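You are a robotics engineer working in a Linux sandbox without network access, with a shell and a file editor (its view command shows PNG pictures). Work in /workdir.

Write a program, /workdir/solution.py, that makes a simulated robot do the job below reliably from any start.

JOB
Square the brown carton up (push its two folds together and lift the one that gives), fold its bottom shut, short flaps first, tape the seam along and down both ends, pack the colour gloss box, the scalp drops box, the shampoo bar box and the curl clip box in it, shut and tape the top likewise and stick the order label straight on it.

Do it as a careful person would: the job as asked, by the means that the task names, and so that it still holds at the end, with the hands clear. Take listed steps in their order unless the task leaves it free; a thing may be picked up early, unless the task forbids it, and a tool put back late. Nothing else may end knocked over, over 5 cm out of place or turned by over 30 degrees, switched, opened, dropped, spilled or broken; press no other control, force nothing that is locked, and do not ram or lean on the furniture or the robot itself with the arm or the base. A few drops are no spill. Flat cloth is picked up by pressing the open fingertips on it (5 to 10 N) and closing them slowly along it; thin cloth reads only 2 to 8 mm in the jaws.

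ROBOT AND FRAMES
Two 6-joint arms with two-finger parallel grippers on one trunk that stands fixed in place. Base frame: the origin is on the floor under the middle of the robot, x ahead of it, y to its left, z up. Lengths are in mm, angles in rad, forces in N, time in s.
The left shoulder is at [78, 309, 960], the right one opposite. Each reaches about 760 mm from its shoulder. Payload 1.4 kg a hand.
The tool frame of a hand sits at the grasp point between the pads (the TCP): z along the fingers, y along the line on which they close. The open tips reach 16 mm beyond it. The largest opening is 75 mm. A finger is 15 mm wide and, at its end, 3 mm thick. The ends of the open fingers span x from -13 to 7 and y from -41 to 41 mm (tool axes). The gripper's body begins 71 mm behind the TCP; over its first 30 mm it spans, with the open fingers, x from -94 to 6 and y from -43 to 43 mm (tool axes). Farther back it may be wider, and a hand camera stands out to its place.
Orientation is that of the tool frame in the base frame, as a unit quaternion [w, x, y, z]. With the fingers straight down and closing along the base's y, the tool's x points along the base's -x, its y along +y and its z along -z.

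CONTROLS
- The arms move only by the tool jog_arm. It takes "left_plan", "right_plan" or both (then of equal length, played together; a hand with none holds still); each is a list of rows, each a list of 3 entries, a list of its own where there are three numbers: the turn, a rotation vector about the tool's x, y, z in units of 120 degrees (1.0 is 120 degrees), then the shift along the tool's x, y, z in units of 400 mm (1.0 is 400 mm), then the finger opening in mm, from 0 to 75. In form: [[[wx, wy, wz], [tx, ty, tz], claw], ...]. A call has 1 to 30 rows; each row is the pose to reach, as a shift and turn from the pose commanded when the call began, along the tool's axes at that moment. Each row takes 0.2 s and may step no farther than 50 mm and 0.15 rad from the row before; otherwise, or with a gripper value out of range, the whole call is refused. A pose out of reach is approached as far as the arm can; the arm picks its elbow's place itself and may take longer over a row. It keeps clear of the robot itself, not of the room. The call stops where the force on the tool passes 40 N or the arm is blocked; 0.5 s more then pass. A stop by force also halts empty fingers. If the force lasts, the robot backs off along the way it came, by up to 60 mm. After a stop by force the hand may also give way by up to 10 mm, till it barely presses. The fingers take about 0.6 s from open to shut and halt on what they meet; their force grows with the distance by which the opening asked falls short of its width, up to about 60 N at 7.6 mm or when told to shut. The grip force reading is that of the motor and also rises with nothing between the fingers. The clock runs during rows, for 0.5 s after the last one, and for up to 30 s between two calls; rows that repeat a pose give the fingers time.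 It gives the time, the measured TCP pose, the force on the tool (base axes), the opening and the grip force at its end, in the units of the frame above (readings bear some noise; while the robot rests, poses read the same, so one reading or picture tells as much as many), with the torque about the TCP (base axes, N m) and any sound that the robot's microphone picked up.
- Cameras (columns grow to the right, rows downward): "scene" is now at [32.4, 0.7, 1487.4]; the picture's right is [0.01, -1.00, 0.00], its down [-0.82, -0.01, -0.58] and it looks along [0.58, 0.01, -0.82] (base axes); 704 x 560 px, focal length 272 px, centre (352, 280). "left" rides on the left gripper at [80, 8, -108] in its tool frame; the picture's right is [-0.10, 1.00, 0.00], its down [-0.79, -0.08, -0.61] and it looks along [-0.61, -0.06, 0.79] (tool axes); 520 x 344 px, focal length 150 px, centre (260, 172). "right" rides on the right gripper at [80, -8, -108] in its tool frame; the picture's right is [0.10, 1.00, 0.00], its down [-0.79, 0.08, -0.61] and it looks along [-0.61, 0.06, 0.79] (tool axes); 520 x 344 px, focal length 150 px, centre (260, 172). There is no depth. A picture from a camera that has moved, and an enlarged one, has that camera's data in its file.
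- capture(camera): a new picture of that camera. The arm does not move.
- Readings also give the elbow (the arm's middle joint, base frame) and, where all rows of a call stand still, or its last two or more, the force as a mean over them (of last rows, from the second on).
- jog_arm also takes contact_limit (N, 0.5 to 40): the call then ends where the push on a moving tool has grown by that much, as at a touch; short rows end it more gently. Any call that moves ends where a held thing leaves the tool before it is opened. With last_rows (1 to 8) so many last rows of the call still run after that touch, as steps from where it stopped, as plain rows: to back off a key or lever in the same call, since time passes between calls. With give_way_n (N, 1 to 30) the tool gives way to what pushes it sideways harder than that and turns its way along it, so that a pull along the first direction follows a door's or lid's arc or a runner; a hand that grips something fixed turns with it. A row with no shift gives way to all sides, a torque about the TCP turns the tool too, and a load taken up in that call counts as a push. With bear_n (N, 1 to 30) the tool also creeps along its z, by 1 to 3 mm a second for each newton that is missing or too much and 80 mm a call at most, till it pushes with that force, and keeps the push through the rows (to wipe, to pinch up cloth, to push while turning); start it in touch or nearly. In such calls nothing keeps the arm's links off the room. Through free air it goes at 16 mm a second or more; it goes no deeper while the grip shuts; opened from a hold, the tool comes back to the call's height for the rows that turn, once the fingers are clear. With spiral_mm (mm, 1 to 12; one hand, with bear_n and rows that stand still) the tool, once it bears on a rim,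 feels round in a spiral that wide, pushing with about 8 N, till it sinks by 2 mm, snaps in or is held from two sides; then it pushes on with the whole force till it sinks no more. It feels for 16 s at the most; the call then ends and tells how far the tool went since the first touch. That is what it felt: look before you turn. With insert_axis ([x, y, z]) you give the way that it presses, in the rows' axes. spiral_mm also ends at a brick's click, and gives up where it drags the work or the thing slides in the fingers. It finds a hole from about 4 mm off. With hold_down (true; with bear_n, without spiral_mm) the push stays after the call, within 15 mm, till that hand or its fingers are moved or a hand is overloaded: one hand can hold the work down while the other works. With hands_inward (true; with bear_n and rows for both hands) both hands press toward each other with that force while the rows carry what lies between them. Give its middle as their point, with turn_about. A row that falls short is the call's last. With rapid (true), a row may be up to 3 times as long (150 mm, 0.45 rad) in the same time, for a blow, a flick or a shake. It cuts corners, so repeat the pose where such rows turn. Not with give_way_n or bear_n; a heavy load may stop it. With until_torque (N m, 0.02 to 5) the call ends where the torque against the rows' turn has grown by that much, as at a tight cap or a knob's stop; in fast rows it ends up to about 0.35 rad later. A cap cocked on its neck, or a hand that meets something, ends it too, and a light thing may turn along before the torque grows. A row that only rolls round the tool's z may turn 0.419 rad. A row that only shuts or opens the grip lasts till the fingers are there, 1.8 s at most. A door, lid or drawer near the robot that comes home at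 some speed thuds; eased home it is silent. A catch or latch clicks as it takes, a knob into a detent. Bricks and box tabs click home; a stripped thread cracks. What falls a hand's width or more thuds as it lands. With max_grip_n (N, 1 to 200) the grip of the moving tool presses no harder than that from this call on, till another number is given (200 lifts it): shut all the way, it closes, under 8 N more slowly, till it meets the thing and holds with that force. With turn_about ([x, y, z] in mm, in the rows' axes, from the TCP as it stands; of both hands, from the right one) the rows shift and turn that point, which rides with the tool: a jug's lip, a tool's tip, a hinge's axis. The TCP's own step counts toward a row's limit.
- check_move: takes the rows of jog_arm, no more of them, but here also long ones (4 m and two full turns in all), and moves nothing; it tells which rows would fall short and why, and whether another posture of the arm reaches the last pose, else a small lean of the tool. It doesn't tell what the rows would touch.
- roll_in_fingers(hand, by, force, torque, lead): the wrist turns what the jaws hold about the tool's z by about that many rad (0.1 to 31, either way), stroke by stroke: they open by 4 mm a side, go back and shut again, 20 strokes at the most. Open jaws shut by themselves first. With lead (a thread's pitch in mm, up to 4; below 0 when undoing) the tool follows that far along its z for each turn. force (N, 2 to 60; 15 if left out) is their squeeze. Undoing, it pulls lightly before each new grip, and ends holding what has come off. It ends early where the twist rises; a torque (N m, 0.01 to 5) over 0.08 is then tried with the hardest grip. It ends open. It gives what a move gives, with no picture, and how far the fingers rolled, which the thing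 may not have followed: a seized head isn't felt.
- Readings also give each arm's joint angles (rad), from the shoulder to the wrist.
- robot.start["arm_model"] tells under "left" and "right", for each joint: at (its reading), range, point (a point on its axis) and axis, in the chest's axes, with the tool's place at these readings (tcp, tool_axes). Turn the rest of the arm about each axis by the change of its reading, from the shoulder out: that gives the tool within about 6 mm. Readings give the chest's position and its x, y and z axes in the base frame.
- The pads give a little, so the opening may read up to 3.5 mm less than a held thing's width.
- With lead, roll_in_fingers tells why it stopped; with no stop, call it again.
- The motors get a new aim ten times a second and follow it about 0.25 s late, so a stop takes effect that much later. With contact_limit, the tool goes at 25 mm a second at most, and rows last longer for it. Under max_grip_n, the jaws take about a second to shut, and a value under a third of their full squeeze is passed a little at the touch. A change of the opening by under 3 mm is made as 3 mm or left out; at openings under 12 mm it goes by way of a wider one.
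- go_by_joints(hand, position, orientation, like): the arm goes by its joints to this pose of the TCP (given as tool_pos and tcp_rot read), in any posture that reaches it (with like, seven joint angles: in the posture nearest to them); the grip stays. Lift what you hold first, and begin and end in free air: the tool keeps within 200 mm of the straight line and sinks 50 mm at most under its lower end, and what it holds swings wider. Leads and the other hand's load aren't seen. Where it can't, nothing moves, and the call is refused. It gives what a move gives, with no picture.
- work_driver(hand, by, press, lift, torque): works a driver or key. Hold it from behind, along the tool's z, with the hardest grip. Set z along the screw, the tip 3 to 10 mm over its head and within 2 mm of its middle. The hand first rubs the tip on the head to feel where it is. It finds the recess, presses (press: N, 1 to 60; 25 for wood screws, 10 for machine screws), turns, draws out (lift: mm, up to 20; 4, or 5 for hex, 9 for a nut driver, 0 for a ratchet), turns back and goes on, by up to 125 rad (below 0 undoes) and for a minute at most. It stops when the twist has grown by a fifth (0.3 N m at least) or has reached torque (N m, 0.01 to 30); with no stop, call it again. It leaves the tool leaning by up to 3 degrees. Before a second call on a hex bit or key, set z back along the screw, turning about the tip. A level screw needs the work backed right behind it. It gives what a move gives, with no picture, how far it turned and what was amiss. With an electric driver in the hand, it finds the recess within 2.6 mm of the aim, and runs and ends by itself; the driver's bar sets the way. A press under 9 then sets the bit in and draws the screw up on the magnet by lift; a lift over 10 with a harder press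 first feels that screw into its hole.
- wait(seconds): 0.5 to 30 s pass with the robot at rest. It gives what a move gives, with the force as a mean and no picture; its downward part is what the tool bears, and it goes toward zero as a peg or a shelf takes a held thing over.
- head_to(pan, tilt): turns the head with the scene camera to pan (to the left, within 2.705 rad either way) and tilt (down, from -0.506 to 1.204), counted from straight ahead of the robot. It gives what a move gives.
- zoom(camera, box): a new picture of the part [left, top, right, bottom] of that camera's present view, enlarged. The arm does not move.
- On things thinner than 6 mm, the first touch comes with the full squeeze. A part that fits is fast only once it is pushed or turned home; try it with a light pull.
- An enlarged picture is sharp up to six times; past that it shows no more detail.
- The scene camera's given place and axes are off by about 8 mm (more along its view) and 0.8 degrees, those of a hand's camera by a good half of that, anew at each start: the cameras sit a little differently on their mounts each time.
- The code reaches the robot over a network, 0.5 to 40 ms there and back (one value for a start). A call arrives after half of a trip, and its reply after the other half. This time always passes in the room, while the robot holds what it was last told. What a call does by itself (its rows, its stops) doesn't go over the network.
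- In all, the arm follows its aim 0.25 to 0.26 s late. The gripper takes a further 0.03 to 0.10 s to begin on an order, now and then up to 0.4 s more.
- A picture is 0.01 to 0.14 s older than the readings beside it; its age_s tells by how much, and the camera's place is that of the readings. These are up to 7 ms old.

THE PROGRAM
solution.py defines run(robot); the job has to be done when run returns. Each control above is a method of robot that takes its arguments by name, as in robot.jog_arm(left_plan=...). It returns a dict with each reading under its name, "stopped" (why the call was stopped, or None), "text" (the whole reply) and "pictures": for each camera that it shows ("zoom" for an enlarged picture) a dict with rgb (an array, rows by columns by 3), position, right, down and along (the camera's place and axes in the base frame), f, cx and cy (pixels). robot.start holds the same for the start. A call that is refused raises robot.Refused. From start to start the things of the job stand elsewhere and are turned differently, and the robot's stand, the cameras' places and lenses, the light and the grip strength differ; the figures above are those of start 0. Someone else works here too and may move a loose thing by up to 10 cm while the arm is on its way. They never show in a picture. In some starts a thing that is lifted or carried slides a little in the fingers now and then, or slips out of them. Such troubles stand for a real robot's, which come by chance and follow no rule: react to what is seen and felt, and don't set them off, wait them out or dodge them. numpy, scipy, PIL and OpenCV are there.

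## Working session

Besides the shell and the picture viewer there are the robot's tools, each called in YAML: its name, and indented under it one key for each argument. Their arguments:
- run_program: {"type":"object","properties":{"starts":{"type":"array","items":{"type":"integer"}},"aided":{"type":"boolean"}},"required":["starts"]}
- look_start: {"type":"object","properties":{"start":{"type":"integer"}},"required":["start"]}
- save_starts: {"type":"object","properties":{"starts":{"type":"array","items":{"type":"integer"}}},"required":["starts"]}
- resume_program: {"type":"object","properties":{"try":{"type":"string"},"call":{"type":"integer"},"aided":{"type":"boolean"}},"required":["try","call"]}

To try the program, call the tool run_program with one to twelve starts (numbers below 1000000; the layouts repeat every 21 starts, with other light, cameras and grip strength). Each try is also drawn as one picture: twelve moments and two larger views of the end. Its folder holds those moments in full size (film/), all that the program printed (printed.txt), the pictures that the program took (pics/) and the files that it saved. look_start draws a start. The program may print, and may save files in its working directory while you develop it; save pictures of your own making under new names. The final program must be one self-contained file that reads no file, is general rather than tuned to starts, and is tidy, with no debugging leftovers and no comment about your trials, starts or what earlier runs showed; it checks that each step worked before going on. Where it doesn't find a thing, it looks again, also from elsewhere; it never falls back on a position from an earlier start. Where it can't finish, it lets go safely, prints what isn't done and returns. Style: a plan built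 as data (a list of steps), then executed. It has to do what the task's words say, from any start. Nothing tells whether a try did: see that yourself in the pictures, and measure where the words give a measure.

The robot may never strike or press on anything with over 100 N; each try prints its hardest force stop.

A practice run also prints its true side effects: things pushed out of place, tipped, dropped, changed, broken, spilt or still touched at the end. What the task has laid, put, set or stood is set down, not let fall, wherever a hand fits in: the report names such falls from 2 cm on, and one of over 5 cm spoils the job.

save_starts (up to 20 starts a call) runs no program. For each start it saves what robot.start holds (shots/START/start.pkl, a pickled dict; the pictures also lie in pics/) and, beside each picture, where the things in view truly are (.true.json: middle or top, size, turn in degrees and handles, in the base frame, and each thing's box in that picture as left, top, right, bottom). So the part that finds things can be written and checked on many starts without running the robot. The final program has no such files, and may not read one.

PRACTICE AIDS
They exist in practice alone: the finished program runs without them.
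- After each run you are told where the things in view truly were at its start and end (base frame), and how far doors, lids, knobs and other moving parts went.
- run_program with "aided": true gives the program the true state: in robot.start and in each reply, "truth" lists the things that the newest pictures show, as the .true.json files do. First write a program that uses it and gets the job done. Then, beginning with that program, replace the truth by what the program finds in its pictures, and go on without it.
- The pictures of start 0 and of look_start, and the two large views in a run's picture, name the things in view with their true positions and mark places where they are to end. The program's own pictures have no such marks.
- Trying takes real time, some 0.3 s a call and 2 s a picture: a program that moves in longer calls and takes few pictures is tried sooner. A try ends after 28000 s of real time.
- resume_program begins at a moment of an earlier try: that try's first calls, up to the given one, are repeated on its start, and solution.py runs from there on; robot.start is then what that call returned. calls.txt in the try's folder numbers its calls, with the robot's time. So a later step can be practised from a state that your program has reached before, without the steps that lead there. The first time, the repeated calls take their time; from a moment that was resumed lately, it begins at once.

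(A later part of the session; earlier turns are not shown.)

```bash
cd /workdir; grep "GUN\|FLAT\|failed\|STOP\|aim" runs/104_start*/out.txt | cut -c1-260; cat dev/x30.py
```

```text
runs/104_start71/out.txt:aim -1.03 [('l', -0.03, [0.0, 0.0, -1.0], [-0.5, -0.87, 0.0])]
runs/104_start71/out.txt:aim 0.49 [('r', 0.49, [0.7, -0.25, -0.67], [-0.11, -0.96, 0.25])]
runs/104_start71/out.txt:aim 0.49 [('r', 0.49, [0.7, -0.25, -0.67], [-0.11, -0.96, 0.25])]
runs/104_start71/out.txt:  STOP 109 stopped in row 13 (right hand): the force on the tool passed its limit at 99 N (the readings are from after the stop); the commanded pose is now the measured one
runs/104_start71/out.txt:  failed a hand has run into something or lost its hold
runs/104_start71/out.txt:aim -1.03 [('l', -0.03, [0.0, 0.0, -1.0], [0.0, 1.0, 0.0])]
runs/104_start71/out.txt:aim -1.03 [('r', -0.03, [0.0, 0.0, -1.0], [-1.0, 0.0, 0.0])]
runs/104_start71/out.txt:aim -1.03 [('r', -0.03, [0.0, 0.0, -1.0], [-1.0, 0.0, 0.0])]
runs/104_start71/out.txt:  failed no way to drag the tape gun
runs/104_start71/out.txt:aim -1.03 [('l', -0.03, [0.0, 0.0, -1.0], [-0.5, -0.87, 0.0])]
runs/104_start71/out.txt:aim 0.69 [('r', 0.69, [0.7, -0.25, -0.67], [-0.11, -0.96, 0.25])]
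runs/104_start71/out.txt:aim 0.69 [('r', 0.69, [0.7, -0.25, -0.67], [-0.11, -0.96, 0.25])]
runs/104_start71/out.txt:GUN [ 687.5 -551.1   -7.5] [-60.  30.   0.] -> [-1.   0.5 -0.1] [] []
runs/104_start71/out.txt:aim 1.0 [('l', 1.0, [0.21, -0.0, -0.98], [-0.85, -0.5, -0.18]), ('r', 1.0, [0.0, 0.0, -1.0], [-1.0, 0.0, 0.0])]
runs/104_start71/out.txt:FLAT any [ 493.1 -145.9   86.7] [-25.   0.] -> [-18.8  -1.4   0. ]
runs/104_start71/out.txt:aim 1.0 [('l', 1.0, [0.21, -0.0, -0.98], [-0.85, -0.5, -0.18]), ('r', 1.0, [0.0, 0.0, -1.0], [-1.0, 0.0, 0.0])]
runs/104_start71/out.txt:FLAT any [ 474.3 -147.3   86.7] [25.  0.] -> [30.6 -1.9  0.5]
runs/104_start71/out.txt:aim 1.0 [('l', 1.0, [0.21, -0.0, -0.98], [-0.85, -0.5, -0.18]), ('r', 1.0, [0.0, 0.0, -1.0], [-1.0, 0.0, 0.0])]
runs/104_start71/out.txt:FLAT level [ 504.9 -149.2   87.2] [-25.   0.] -> [-21.5  -0.8  -0.6]
runs/104_start71/out.txt:aim 1.0 [('l', 1.0, [0.21, -0.0, -0.98], [-0.49, -0.87, -0.1]), ('r', 1.0, [0.0, 0.0, -1.0], [-1.0, 0.0, 0.0])]
runs/104_start71/out.txt:FLAT level [ 483.4 -149.9   86.6] [25.  0.] -> [28.4 -2.2 -1.2]
runs/104_start71/out.txt:aim 1.0 [('l', 1.0, [0.21, -0.0, -0.98], [-0.49, -0.87, -0.1]), ('r', 1.0, [0.0, 0.0, -1.0], [-1.0, 0.0, 0.0])]
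runs/104_start71/out.txt:FLAT steep [ 511.8 -152.1   85.3] [-25.   0.] -> [-25.    0.4  -0.9]
runs/104_start71/out.txt:aim 1.0 [('l', 1.0, [0.21, -0.0, -0.98], [-0.49, -0.87, -0.1]), ('r', 1.0, [0.0, 0.0, -1.0], [-1.0, 0.0, 0.0])]
runs/104_start71/out.txt:FLAT steep [ 486.8 -151.7   84.4] [25.  0.] -> [34.8  0.3  0.2]
runs/104_start72/out.txt:aim -1.03 [('l', -0.03, [0.0, 0.0, -1.0], [-0.87, 0.5, 0.0])]
runs/104_start72/out.txt:aim 1.0 [('r', 1.0, [0.41, -0.0, -0.91], [-0.79, -0.5, -0.35])]
runs/104_start72/out.txt:aim 1.0 [('r', 1.0, [0.41, -0.0, -0.91], [-0.79, -0.5, -0.35])]
runs/104_start72/out.txt:GUN [ 543.8 -538.7    9.4] [-70.  20.   0.] -> [-73.2  24.8   0.2] [] ([490.0, -511.0, 769.0], 10.0, 0)
runs/104_start72/out.txt:aim -1.03 [('l', -0.03, [0.0, 0.0, -1.0], [0.87, 0.5, 0.0])]
runs/104_start72/out.txt:aim 1.0 [('r', 1.0, [0.21, -0.0, -0.98], [-0.49, -0.87, -0.1])]
runs/104_start72/out.txt:aim 1.0 [('r', 1.0, [0.21, -0.0, -0.98], [-0.49, -0.87, -0.1])]
runs/104_start72/out.txt:GUN [ 470.6 -513.9    9.6] [ 50. -20.   0.] -> [ 65.4 -26.5   0.8] ([490.0, -511.0, 769.0], 10.0, 0) []
runs/104_start72/out.txt:aim -1.03 [('l', -0.03, [0.0, 0.0, -1.0], [-0.5, -0.87, 0.0])]
runs/104_start72/out.txt:aim 1.0 [('r', 1.0, [0.41, -0.0, -0.91], [-0.91, -0.0, -0.41])]
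runs/104_start72/out.txt:aim 1.0 [('r', 1.0, [0.41, -0.0, -0.91], [-0.91, -0.0, -0.41])]
runs/104_start72/out.txt:GUN [ 536.  -540.4   10.4] [-60.  30.   0.] -> [-63.9  29.2  -0.1] [] ([491.0, -508.0, 769.0], 11.0, 0)
runs/104_start72/out.txt:aim 1.0 [('l', 1.0, [0.35, -0.2, -0.91], [-0.5, -0.87, -0.0]), ('r', 1.0, [0.0, 0.0, -1.0], [-1.0, 0.0, 0.0])]
runs/104_start72/out.txt:FLAT any [ 522.2 -222.7   89.5] [-25.   0.] -> [-22.5   1.1  -0.8]
runs/104_start72/out.txt:aim 1.0 [('l', 1.0, [0.35, -0.2, -0.91], [-0.5, -0.87, -0.0]), ('r', 1.0, [0.0, 0.0, -1.0], [-1.0, 0.0, 0.0])]
runs/104_start72/out.txt:FLAT any [ 499.7 -221.6   88.7] [25.  0.] -> [29.4 -2.8  0.9]
runs/104_start72/out.txt:aim 1.0 [('l', 1.0, [0.18, -0.56, -0.81], [0.06, 0.83, -0.56]), ('r', 1.0, [0.0, 0.0, -1.0], [-1.0, 0.0, 0.0])]
runs/104_start72/out.txt:FLAT level [ 529.1 -224.5   89.6] [-25.   0.] -> [-27.1   1.   -1.8]
runs/104_start72/out.txt:aim 0.93 [('l', 0.93, [0.18, -0.56, -0.81], [0.06, 0.83, -0.56]), ('r', 1.0, [0.0, 0.0, -1.0], [-1.0, 0.0, 0.0])]
runs/104_start72/out.txt:FLAT level [ 502.1 -223.4   87.8] [25.  0.] -> [35.9 -2.9 -1. ]
runs/104_start72/out.txt:aim 1.0 [('l', 1.0, [0.39, -0.44, -0.81], [-0.84, -0.53, -0.12]), ('r', 1.0, [0.0, 0.0, -1.0], [-1.0, 0.0, 0.0])]
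runs/104_start72/out.txt:FLAT steep [ 538.1 -226.6   86.8] [-25.   0.] -> [-29.5   1.7  -1.6]
runs/104_start72/out.txt:aim 1.0 [('l', 1.0, [0.39, -0.44, -0.81], [-0.84, -0.53, -0.12]), ('r', 1.0, [0.0, 0.0, -1.0], [-1.0, 0.0, 0.0])]
runs/104_start72/out.txt:FLAT steep [ 508.7 -224.9   85.2] [25.  0.] -> [32.5 -3.6 -0.1]
runs/104_start77/out.txt:aim -1.03 [('l', -0.03, [0.0, 0.0, -1.0], [-0.5, 0.87, 0.0])]
runs/104_start77/out.txt:aim 1.0 [('r', 1.0, [0.41, -0.0, -0.91], [-0.46, -0.87, -0.2])]
runs/104_start77/out.txt:aim 1.0 [('r', 1.0, [0.41, -0.0, -0.91], [-0.46, -0.87, -0.2])]
runs/104_start77/out.txt:GUN [ 573.1 -561.3   -6.6] [-70.  20.   0.] -> [-62.8  22.1   0.1] [] ([520.0, -538.0, 769.0], -7.0, 0)
runs/104_start77/out.txt:aim -1.03 [('l', -0.03, [0.0, 0.0, -1.0], [-1.0, 0.0, 0.0])]
runs/104_start77/out.txt:aim 1.0 [('r', 1.0, [0.41, -0.0, -0.91], [-0.79, -0.5, -0.35])]
runs/104_start77/out.txt:aim 1.0 [('r', 1.0, [0.41, -0.0, -0.91], [-0.46, -0.87, -0.2])]
runs/104_start77/out.txt:GUN [ 510.3 -539.2   -6.5] [ 50. -20.   0.] -> [ 57.7 -23.7  -0. ] ([520.0, -538.0, 769.0], -7.0, 0) []
runs/104_start77/out.txt:aim -1.03 [('l', -0.03, [0.0, 0.0, -1.0], [0.87, 0.5, 0.0])]
runs/104_start77/out.txt:aim 1.0 [('r', 1.0, [0.41, -0.0, -0.91], [-0.46, -0.87, -0.2])]
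runs/104_start77/out.txt:aim 1.0 [('r', 1.0, [0.41, -0.0, -0.91], [-0.46, -0.87, -0.2])]
runs/104_start77/out.txt:GUN [ 568.  -562.9   -6.5] [-60.  30.   0.] -> [-59.2  33.1   0.4] [] ([519.0, -529.0, 769.0], -6.0, 0)
runs/104_start77/out.txt:aim 1.0 [('l', 1.0, [0.35, -0.2, -0.91], [-0.83, -0.52, -0.2]), ('r', 1.0, [0.0, 0.0, -1.0], [-1.0, 0.0, 0.0])]
runs/104_start77/out.txt:FLAT any [ 523.7 -231.2   96. ] [-25.   0.] -> [-20.6   1.3   0.3]
runs/104_start77/out.txt:aim 1.0 [('l', 1.0, [0.35, -0.2, -0.91], [-0.5, -0.87, -0.0]), ('r', 1.0, [0.0, 0.0, -1.0], [-1.0, 0.0, 0.0])]
runs/104_start77/out.txt:FLAT any [ 502.9 -229.5   96.3] [25.  0.] -> [28.3 -3.8  0.2]
runs/104_start77/out.txt:aim 1.0 [('l', 1.0, [0.39, -0.44, -0.81], [-0.74, 0.37, -0.56]), ('r', 1.0, [0.0, 0.0, -1.0], [-1.0, 0.0, 0.0])]
runs/104_start77/out.txt:FLAT level [ 531.2 -233.3   96.5] [-25.   0.] -> [-26.6   0.8  -0.2]
runs/104_start77/out.txt:aim 1.0 [('l', 1.0, [0.39, -0.44, -0.81], [-0.74, 0.37, -0.56]), ('r', 1.0, [0.0, 0.0, -1.0], [-1.0, 0.0, 0.0])]
runs/104_start77/out.txt:FLAT level [ 504.6 -232.5   96.3] [25.  0.] -> [34.2 -3.7  0.2]
runs/104_start77/out.txt:aim 1.0 [('l', 1.0, [0.35, -0.2, -0.91], [-0.5, -0.87, -0.0]), ('r', 1.0, [0.0, 0.0, -1.0], [-1.0, 0.0, 0.0])]
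runs/104_start77/out.txt:FLAT steep [ 538.8 -236.2   96.6] [-25.   0.] -> [-24.2   1.6  -0.1]
runs/104_start77/out.txt:aim 1.0 [('l', 1.0, [0.35, -0.2, -0.91], [-0.5, -0.87, -0.0]), ('r', 1.0, [0.0, 0.0, -1.0], [-1.0, 0.0, 0.0])]
runs/104_start77/out.txt:FLAT steep [ 514.6 -234.5   96.5] [25.  0.] -> [34.3 -2.9 -1.1]


def gun_test(job):
    for shift in (vec(-70, 20, 0), vec(50, -20, 0), vec(-60, 30, 0)):
        was = find(job, GUN); t0 = truth_of(job, GUN)
        try: drag_by(job, GUN, shift)
        except Failed as e: log('  failed', e); let_go(job, False); continue
        now = find(job, GUN)
        log('GUN', place_of(was), shift, '->', place_of(now) - place_of(was), t0, truth_of(job, GUN))


def flat_test(job):
    global DRAGS
    every = downward(48)
    for label, options in (('any', every), ('level', [R for R in every if abs(R[2, 1]) < 0.2]), ('steep', [R for R in every if abs(R[2, 0]) < 0.2])):
        DRAGS = options
        for shift in (vec(-25, 0), vec(25, 0)):
            start = measure(job); goal = start.placed(*start.centre[:2] + shift, start.yaw)
            course = [start.placed(*place_of(start) + f * (place_of(goal) - place_of(start))) for f in np.linspace(0, 1, 5)]
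            try: drag(job, "carton", {hand: [there.shell.at(115 * side, 3, -25) for there in course] for hand, side in SIDE.items()}, 6)
            except Failed as e: log('  failed', e); let_go(job, False); continue
            job.carton = goal
            log('FLAT', label, place_of(start), shift, '->', place_of(measure(job)) - place_of(start))
    DRAGS = every


STEPS = [('survey', survey), ('gun', gun_test), ('flat', flat_test)]
```

```bash
cd /workdir; cat src/64_carry.py
```

```text
# ---------------------------------------------------------------- taking, carrying and dragging

PACKING_REACH = 515.0


@dataclass(eq=False)
class Hold:
    """The tool's place and axes in a thing's own axes, the thing's width there, and by how much the jaws open wider."""
    p: np.ndarray
    R: np.ndarray
    width: float
    spare: float

    def on(self, thing, share=1.0):
        return Way(thing.at(*self.p), thing.axes @ self.R, min(self.width + share * self.spare, OPEN), ZERO, ZERO)


def on_handle(lean, side, back=0):
    return Hold(HANDLE - back * EX, frame(sin(lean) * EX - cos(lean) * EZ, y=side * EY), 22, 44)


def on_box(size, shift, lean, side):
    R = frame(rot(EX, lean) @ -EZ, y=side * EX)
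    return Hold(vec(0, shift * size[1], size[2] / 2 - 15) - TIP * R[:, 2], R, size[0], 24)


def holds_of(name, size):
    """The ways to take a thing from above, each with its cost."""
    if name == GUN:
        holds = [(abs(lean) / 400 + back / 100, on_handle(lean, side, back)) for lean, side, back in product(range(-20, 41, 10), (1, -1), (0, 15, 30))]
        spheres = hand_spheres("right", 66)
        return [(cost, hold) for cost, hold in holds if gaps(np.column_stack([hold.p + spheres[:, :3] @ hold.R.T, spheres[:, 3]]), KINDS[GUN].bulk[1:]).min() > 12]
    return [(abs(shift) / 3 + abs(lean) / 600, on_box(size, shift, lean, side))
            for shift, lean, side in product((0, -0.15, 0.15, -0.3, 0.3), (0, -10, 10, -20, 20, -32, 32, -45, 45, -56, 56), (1, -1))]


def load_of(name, seat):
    if name == GUN:
        return Load(GUN_WEIGHT, seat.at(*GUN_MASS_CENTRE), np.array([(*seat.at(*sphere[:3]), sphere[3]) for sphere in GUN_SPHERES]))
    if name == LABEL:
        return Load(0.0, seat.centre, np.array([(*seat.at(x, y, -sag), 18) for x, sag in ((0, 10), (42, 28)) for y in (-22, 22)]))
    return Load(0.6, seat.centre, np.array([(*seat.at(0, f * seat.size[1], 0), 0.62 * seat.size[0]) for f in (-0.35, 0, 0.35)]))


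def way_down(job, thing):
    """The shifts from its place through which a thing comes down to it; into the carton, well off the flap at the nearer end."""
    carton = job.carton
    if not carton.holds(thing):
        return [55 * EZ, 6 * EZ]
    rim = carton.centre[2] + HEIGHT / 2 - thing.corners()[:, 2].min()
    inward = 14 * np.sign(carton.along @ (carton.centre - thing.centre)) * carton.along
    return [inward + (rim + above) * EZ for above in (FLAP + 14, FLAP / 2, -12)] + [6 * EZ]


def hold_eases(job, name, thing, hand, hold, share):
    """How easily a hand takes or leaves a thing at this place, with the jaws so far open."""
    way, solids = hold.on(thing, share), job.solids(name)
    yield from job.body.eases(hand, [(way.moved(shift), solids) for shift in (ZERO, *way_down(job, thing)[:-1])], job.carton.holds(thing))
    yield gaps(job.body.arms[hand].spheres_at(way)[:6], job.solids(name, "table")).min() / 4 + 0.6


def best_carry(job, name, thing, goals, enough=np.inf):
    """The hand, the hold and the goal, of these (cost, goal) pairs, with which the thing is most easily carried; and the ease."""
    hands = ["right"] if name == GUN else SIDE
    picks = [(cost, hand, hold, least(hold_eases(job, name, thing, hand, hold, 1))) for hand in hands for cost, hold in holds_of(name, thing.size)]

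    def checks(option):
        hand, hold, goal, ease = option
        yield ease
        yield from hold_eases(job, name, goal, hand, hold, 0.25)

    options = [(cost + more, (hand, hold, goal, ease)) for cost, hand, hold, ease in picks if ease > 0 for more, goal in goals]
    option, ease = best_of(options, checks, enough)
    return option and option[:3], ease


def either_way(box, cost=0.0):
    return [(cost, replace(box, axes=box.axes @ rot(EZ, turn))) for turn in (0, 180)]


def take(job, name, hand, hold):
    body, arm, known = job.body, job.body.arms[hand], job.things[name]
    job.travel(exact=1, **{hand: hold.on(known).moved(55 * EZ)})
    thing = seen_from(job, hand, name, known)
    if thing is None:
        raise Failed(f"the {name} is no longer where it was")
    body.move(**{hand: hold.on(thing).moved(26 * EZ)}, step=15, exact=1)
    body.move(**{hand: hold.on(thing)}, step=10, exact=2, tag='down')
    if arm.miss()[0] > 8:
        raise Failed(f"the fingers do not get round the {name}")
    body.move(**{hand: Way(grip=0.0)}, hold=9, max_grip_n=200 if name == GUN else 14, tag='shut')
    if abs(arm.width - hold.width + 1) > 4:
        raise Failed(f"the {name} is not in the fingers")
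    job.held = Held(name, hand, hold, thing, arm.tool.local(thing))
    arm.load = load_of(name, job.held.seat)
    del job.things[name]
    body.move(**{hand: arm.goal.moved(55 * EZ)}, step=12, hold=1, tag='lift')
    check_held(job)


def check_held(job):
    if job.slipped():
        raise Failed(f"the {job.held.name} has slipped out")


def note_fall(job):
    """What has slipped out lies about under the hand."""
    held, arm = job.held, job.body.arms[job.held.hand]
    job.things[held.name] = kind_for(held.name, held.seat).at(*place_of(arm.tool.bears(held.seat)))
    job.held, arm.load = None, Load()


def reseat(job):
    """See how the thing now sits in the fingers, unless the gripper hides most of it: it may have slid or turned between them, the gun a long way."""
    check_held(job)
    held, arm = job.held, job.body.arms[job.held.hand]
    if held.seat.centre[0] < -40:
        return
    kind, picture = kind_for(held.name, held.seat), job.eyes.look(held.hand)

    def fitted(slide):
        def seat(v):
            return Solid(v[:3], turned(v[3:]), ZERO).bears(held.seat.moved(slide * held.seat.axes[:, 0]))

        v, score = fit(lambda v: [arm.tool.bears(seat(v)).bears(part) for part in kind.shown], np.zeros(6), (5, 1, 5, 0.01, 0.07, 0.01),
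                       [picture], [], kind.tint, (16, 7, 3))
        log('   reseat', slide, v[:3], np.degrees(v[3:]), round(score, 2)); seat_truth(job, seat(v))
        return seat(v), score

    seat, score = fitted(0)
    if score < 0.6 and held.name == GUN:
        seat, score = max(map(fitted, range(20, 101, 20)), key=lambda pair: pair[1])
    if score > 0.6:
        held.seat, arm.load = seat, load_of(held.name, seat)


def put(job, goal):
    body, held, shifts = job.body, job.held, way_down(job, goal)
    hand, arm = held.hand, job.body.arms[held.hand]
    job.travel(exact=1, **{hand: held.at(goal).moved(shifts[0])})
    reseat(job)
    way = held.at(goal)
    for shift in shifts:
        body.move(**{hand: way.moved(shift)}, step=10, exact=2, tag='lower')
        check_held(job)
        if arm.miss()[0] > (25 if held.name == GUN else 14):
            raise Failed(f"the {held.name} does not get down to its place")
    arm.load = Load()
    body.move(**{hand: way.moved(ZERO, -(5 if held.name == GUN else 1.5) * EZ)}, step=3, hold=2, tag='set')
    free = replace(way, grip=min(arm.width + (40 if held.name == GUN else 12), OPEN))
    job.held, job.things[held.name] = None, goal
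    for _ in range(3):
        with suppress(Failed):
            body.move(**{hand: free}, hold=2, max_grip_n=200)
            break
    body.move(**{hand: free.moved(25 * EZ)}, step=8, exact=1, tag='free')
    body.move(**{hand: [free.moved(shift) for shift in shifts[-2::-1]]}, step=15)


def put_back(job):
    """Set the held thing down where it was taken from, or as near there as there is room."""
    held, solids, others = job.held, job.solids(), job.solids("table")

    def checks(goal):
        parts = bulk_of(held.name, goal)
        yield min(job.on_table(parts) - job.on_table([held.origin]), job.on_table(parts), 0) / 10 + 1
        yield clearance(parts, others) / 5
        yield from (4 * ease for ease in job.body.eases(held.hand, [(held.at(goal).moved(shift), solids) for shift in way_down(job, goal)], True))

    goals = [(norm(shift) / 400, held.origin.moved(shift)) for shift in grid((-150, 151, 30), (-150, 151, 30), (0, 1, 1))]
    put(job, best_of(goals, checks)[0])


def carry(job, name, hand, hold, goal):
    log('carry', name, hand, hold.p, hold.R[:, 2].round(2).tolist(), place_of(job.things[name]), '->', place_of(goal))
    take(job, name, hand, hold)
    put(job, goal)


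DRAGS = downward(48)


def plan_drag(job, name, courses):
    among = job.solids(), job.solids(name)
    return job.aim(lambda h, R: [(touching(courses[h][k], -EZ, R), among[k]) for k in (0, -1)], dict.fromkeys(courses, DRAGS))


def drag(job, name, courses, force):
    """Drag a thing over the table with a fingertip of one or both hands pressed on it, through each hand's points and, as it trails, a little beyond."""
    courses = {h: [*points, points[-1] + (points[-1] - points[0]) * 10 / max(norm(points[-1] - points[0]), 12)] for h, points in courses.items()}
    body, R = job.body, feasible(plan_drag(job, name, courses), f"drag the {name}")

    def at(k, push):
        return {h: touching(points[k], -EZ, R[h], push) for h, points in courses.items()}

    job.travel(**at(0, -35))
    body.move(**at(0, -8), exact=2)
    body.move(**at(0, force), hold=1, tag='press')
    body.move(**{h: [touching(b, -EZ, R[h], force).moved(ZERO, force * (0.3 * unit(b - a + 1e-6) - EZ)) for a, b in zip(points, points[1:])]
                 for h, points in courses.items()}, step=6, hold=1, tag='slid')
    body.move(**at(-1, 0))
    body.move(**at(-1, -40))


def drag_by(job, name, shift):
    """Drag a box by its top, or the gun by its hub, with the hand that is better placed."""
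    thing = job.things[name]
    top, force = (thing.at(*ROLL + 29 * EZ), 12) if name == GUN else (thing.at(0, 0, thing.size[2] / 2), 8)
    points = [top - 6 * unit(shift), top + shift - 6 * unit(shift)]
    hand = max(SIDE, key=lambda h: plan_drag(job, name, {h: points})[1] - max(norm(p - shoulder_of(h)) for p in points) / 300)
    drag(job, name, {hand: points}, force)
    job.things[name] = thing.moved(shift)


def draw_near(job, name, goals):
    """Drag a thing to where a hand can carry it on to one of these goals, or at least toward the robot."""
    thing, others = job.things[name], job.solids(name, "table")

    def checks(shift):
        yield job.on_table(bulk_of(name, thing.moved(shift))) / 15
        yield from (clearance(bulk_of(name, thing.moved(f * shift)), others) / 8 for f in (0.3, 0.6, 1))
        yield max(best_carry(job, name, thing.moved(shift), goals, enough=0.6)[1], -shift[0] / 500)

    shifts = [far * heading(way) for far in (60, 100, 140) for way in range(100, 261, 20)]
    shift = feasible(best_of([(norm(shift) / 600, shift) for shift in shifts], checks, 0.6), f"get at the {name}")
    log('draw near', name, thing.centre, shift)
    drag_by(job, name, shift)


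def handy_places(job, name, lane):
    """Free places for a box left of this line, each with its cost: the least where the left hand can take it aslant to pack it."""
    (near, _), (_, left) = job.top()
    size, others, goals = job.things[name].size, job.solids(name, "table"), []
    for x, y, turn in grid((near + 40, max(640, near + 300), 20), (lane + 20, min(left - 20, lane + 400), 20), (-20, 21, 20)):
        out = vec(x, y, 0) - level(shoulder_of("left"))
        spot = standing(x, y, TABLE, azimuth(out) - 90 + turn, size)
        if job.on_table([spot]) > 10 and spot.corners()[:, 1].min() > lane and (room := clearance([spot], others)) > 14:
            cost = max(abs(norm(out) - 420) - 70, 0) / 300 + abs(turn) / 200 + np.interp(room, (14, 26, 80), (1.2, 0.04, 0.13)) + (left - y) / 1500
            goals += either_way(spot, cost + 1 - least(hold_eases(job, name, spot, "left", on_box(size, 0.15, 45, -1), 1)))
    return goals


def plan_aside(job, name):
    return best_carry(job, name, job.things[name], handy_places(job, name, job.lane), enough=0.9)


def set_aside(job, name):
    """One move of a box toward a place left of the carton's work: a carry there, a carry to where the left hand can take it on, or a drag."""
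    how, ease = plan_aside(job, name)
    if ease < 0.25:
        halfway = [(cost, goal) for cost, goal in handy_places(job, name, job.lane - 250) if cost < 1.2 and goal.centre[1] < job.lane + 40]
        how, ease = best_carry(job, name, job.things[name], halfway, enough=0.9)
    if ease < 0.25:
        draw_near(job, name, halfway)
    else:
        carry(job, name, *how)
    find(job, name)


def make_room(job):
    """Choose where the carton is to be worked on and where to be packed, and set the boxes that lie in its way aside."""
    fixed, near = job.solids("carton", "table", *BOXES), job.top()[0, 0]
    wanted = vec(420, -150) + max(near - 335, 0) * vec(1, 0.8)

    def checks(xy):
        yield (gaps(np.array([(*xy, z, 0) for z in (760, 820, 900)]), fixed).min() - 140) / 30

    spots = grid((near + 85, wanted[0] + 1, 5), (-250, -50, 10))
    job.work_spot = feasible(best_of([(norm(xy - wanted) / 300, xy) for xy in spots], checks), "stand the carton on the table")
    ahead = max(near + 65, 380) - shoulder_of("left")[0]
    job.packing_spot = shoulder_of("left")[:2] + vec(ahead, -np.sqrt(PACKING_REACH**2 - ahead**2))
    job.lane = max(job.work_spot[1] + 190, job.packing_spot[1] + 165, job.carton.creases()[0][1] + 100)
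    log('spots', job.work_spot, job.packing_spot, 'lane', job.lane)
    for name in BOXES:
        find(job, name)
    for _ in range(12):
        strays = [name for name in BOXES if job.things[name].corners()[:, 1].min() < job.lane - 12]
        if not strays:
            return
        set_aside(job, max(strays, key=lambda name: plan_aside(job, name)[1] - job.things[name].centre[0] / 5000))
    raise Failed("the boxes do not get out of the way")
```

```bash
cd /workdir; head -40 runs/104_start71/out.txt | cut -c1-300; sed -n 95,125p runs/104_start71/calls.txt | cut -c1-400
```

```text
cwd /workdir/runs/104_start71 ['arm_model', 'chest axes', 'chest position', 'head pan, tilt', 'left_elbow', 'left_force', 'left_grasp_force', 'left_joint angles', 'left_tcp_rot', 'left_tool_pos', 'left_torque', 'left_width', 'pictures', 'right_elbow', 'right_force', 'right_grasp_force', 'right_joint
met [ 971  421  146  998 2094 1867 1235 1655  322  705 1721 1367  716 1356 1515 1620 1280 1375 1798 1600 1509  777 1432]
rises [-4.7 -2.4 -4.6 -5.3 -6. ]
   confirm [ 699.8 -218.7    0.2] 0.75
   confirm [ 835.3 -181.8   -1.1] 1.14
   confirm [709.1 125.8 -10.2] 1.37
   confirm [ 692.  -552.1   -7.9] 0.84
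   confirm [545.9 308.5  82.7] 1.21
   confirm [444.8 136.5 -70. ] 1.24
   confirm [624.7 167.   -3.2] 1.2
   confirm [605.5  68.  -15.4] 1.27
   confirm [ 493.6 -146.6   86.8] 0.77
== survey done #99 t=163.0 cpu=41.8
   confirm [ 692.  -552.1   -7.9] 0.83
aim -1.03 [('l', -0.03, [0.0, 0.0, -1.0], [-0.5, -0.87, 0.0])]
aim 0.49 [('r', 0.49, [0.7, -0.25, -0.67], [-0.11, -0.96, 0.25])]
aim 0.49 [('r', 0.49, [0.7, -0.25, -0.67], [-0.11, -0.96, 0.25])]
  press #108 t=213.1 r tip=[ 737.8 -553.1  796.5] e=[ 1.8  3.9 -3.8] re=[0.7 0.1 0.1] w=0.0
  STOP 109 stopped in row 13 (right hand): the force on the tool passed its limit at 99 N (the readings are from after the stop); the commanded pose is now the measured one
  failed a hand has run into something or lost its hold
   confirm [ 687.5 -551.1   -7.5] 0.82
aim -1.03 [('l', -0.03, [0.0, 0.0, -1.0], [0.0, 1.0, 0.0])]
aim -1.03 [('r', -0.03, [0.0, 0.0, -1.0], [-1.0, 0.0, 0.0])]
aim -1.03 [('r', -0.03, [0.0, 0.0, -1.0], [-1.0, 0.0, 0.0])]
  failed no way to drag the tape gun
   confirm [ 687.5 -551.1   -7.5] 0.83
aim -1.03 [('l', -0.03, [0.0, 0.0, -1.0], [-0.5, -0.87, 0.0])]
aim 0.69 [('r', 0.69, [0.7, -0.25, -0.67], [-0.11, -0.96, 0.25])]
aim 0.69 [('r', 0.69, [0.7, -0.25, -0.67], [-0.11, -0.96, 0.25])]
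  press #139 t=253.2 r tip=[ 728.8 -555.3  798.6] e=[-2.2  1.5 -1.8] re=[ 0.3  0.2 -0.3] w=0.0
  slid #140 t=256.8 r tip=[ 627.5 -516.1  744.5] e=[-32.8   5.8 -54.2] re=[ 3.2  8.2 -1.1] w=0.0
   confirm [ 641.  -514.1   -8.1] 0.3
   confirm [ 686.5 -550.6   -7.6] 0.83
GUN [ 687.5 -551.1   -7.5] [-60.  30.   0.] -> [-1.   0.5 -0.1] [] []
== gun done #146 t=267.4 cpu=4.8
  seen #147 [ 493.1 -145.9  746.1] psi=86.7 ang=2.0  s=[0.57, 0.57] moved=[-0.5  0.7] -0.1
  TRUE  #147 [ 494.  -147.8  746.3] psi=86.2 ang=2.0  up=[-0. -0.] n=2
aim 1.0 [('l', 1.0, [0.21, -0.0, -0.98], [-0.85, -0.5, -0.18]), ('r', 1.0, [0.0, 0.0, -1.0], [-1.0, 0.0, 0.0])]
  press #155 t=285.1 l tip=[472.8 -26.8 750. ] e=[-5.4  2.4  0.2] re=[0.5 1.1 0.1] w=0.0
  press #155 t=285.1 r tip=[ 458.9 -258.9  750.2] e=[-0.   0.4  1.1] re=[-0.2  0.  -0. ] w=0.0
95 156.9 s wait
96 156.9 s capture
97 162.2 s jog_arm
98 163.0 s go_by_joints
99 168.4 s capture
100 198.4 s zoom
101 205.1 s jog_arm
102 206.4 s jog_arm
103 207.1 s go_by_joints
104 207.8 s go_by_joints
105 209.2 s jog_arm
106 210.3 s jog_arm
107 211.4 s jog_arm
108 213.1 s jog_arm
109 216.2 s jog_arm
110 216.9 s go_by_joints
111 217.6 s go_by_joints
112 218.9 s jog_arm
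113 219.2 s check_move
114 220.9 s jog_arm
115 226.8 s jog_arm
116 228.2 s jog_arm
117 228.9 s go_by_joints
118 229.6 s go_by_joints
119 230.3 s jog_arm
120 231.1 s go_by_joints
121 231.8 s go_by_joints
122 231.8 s zoom
123 233.0 s go_by_joints
124 233.8 s go_by_joints
125 235.1 s jog_arm
```

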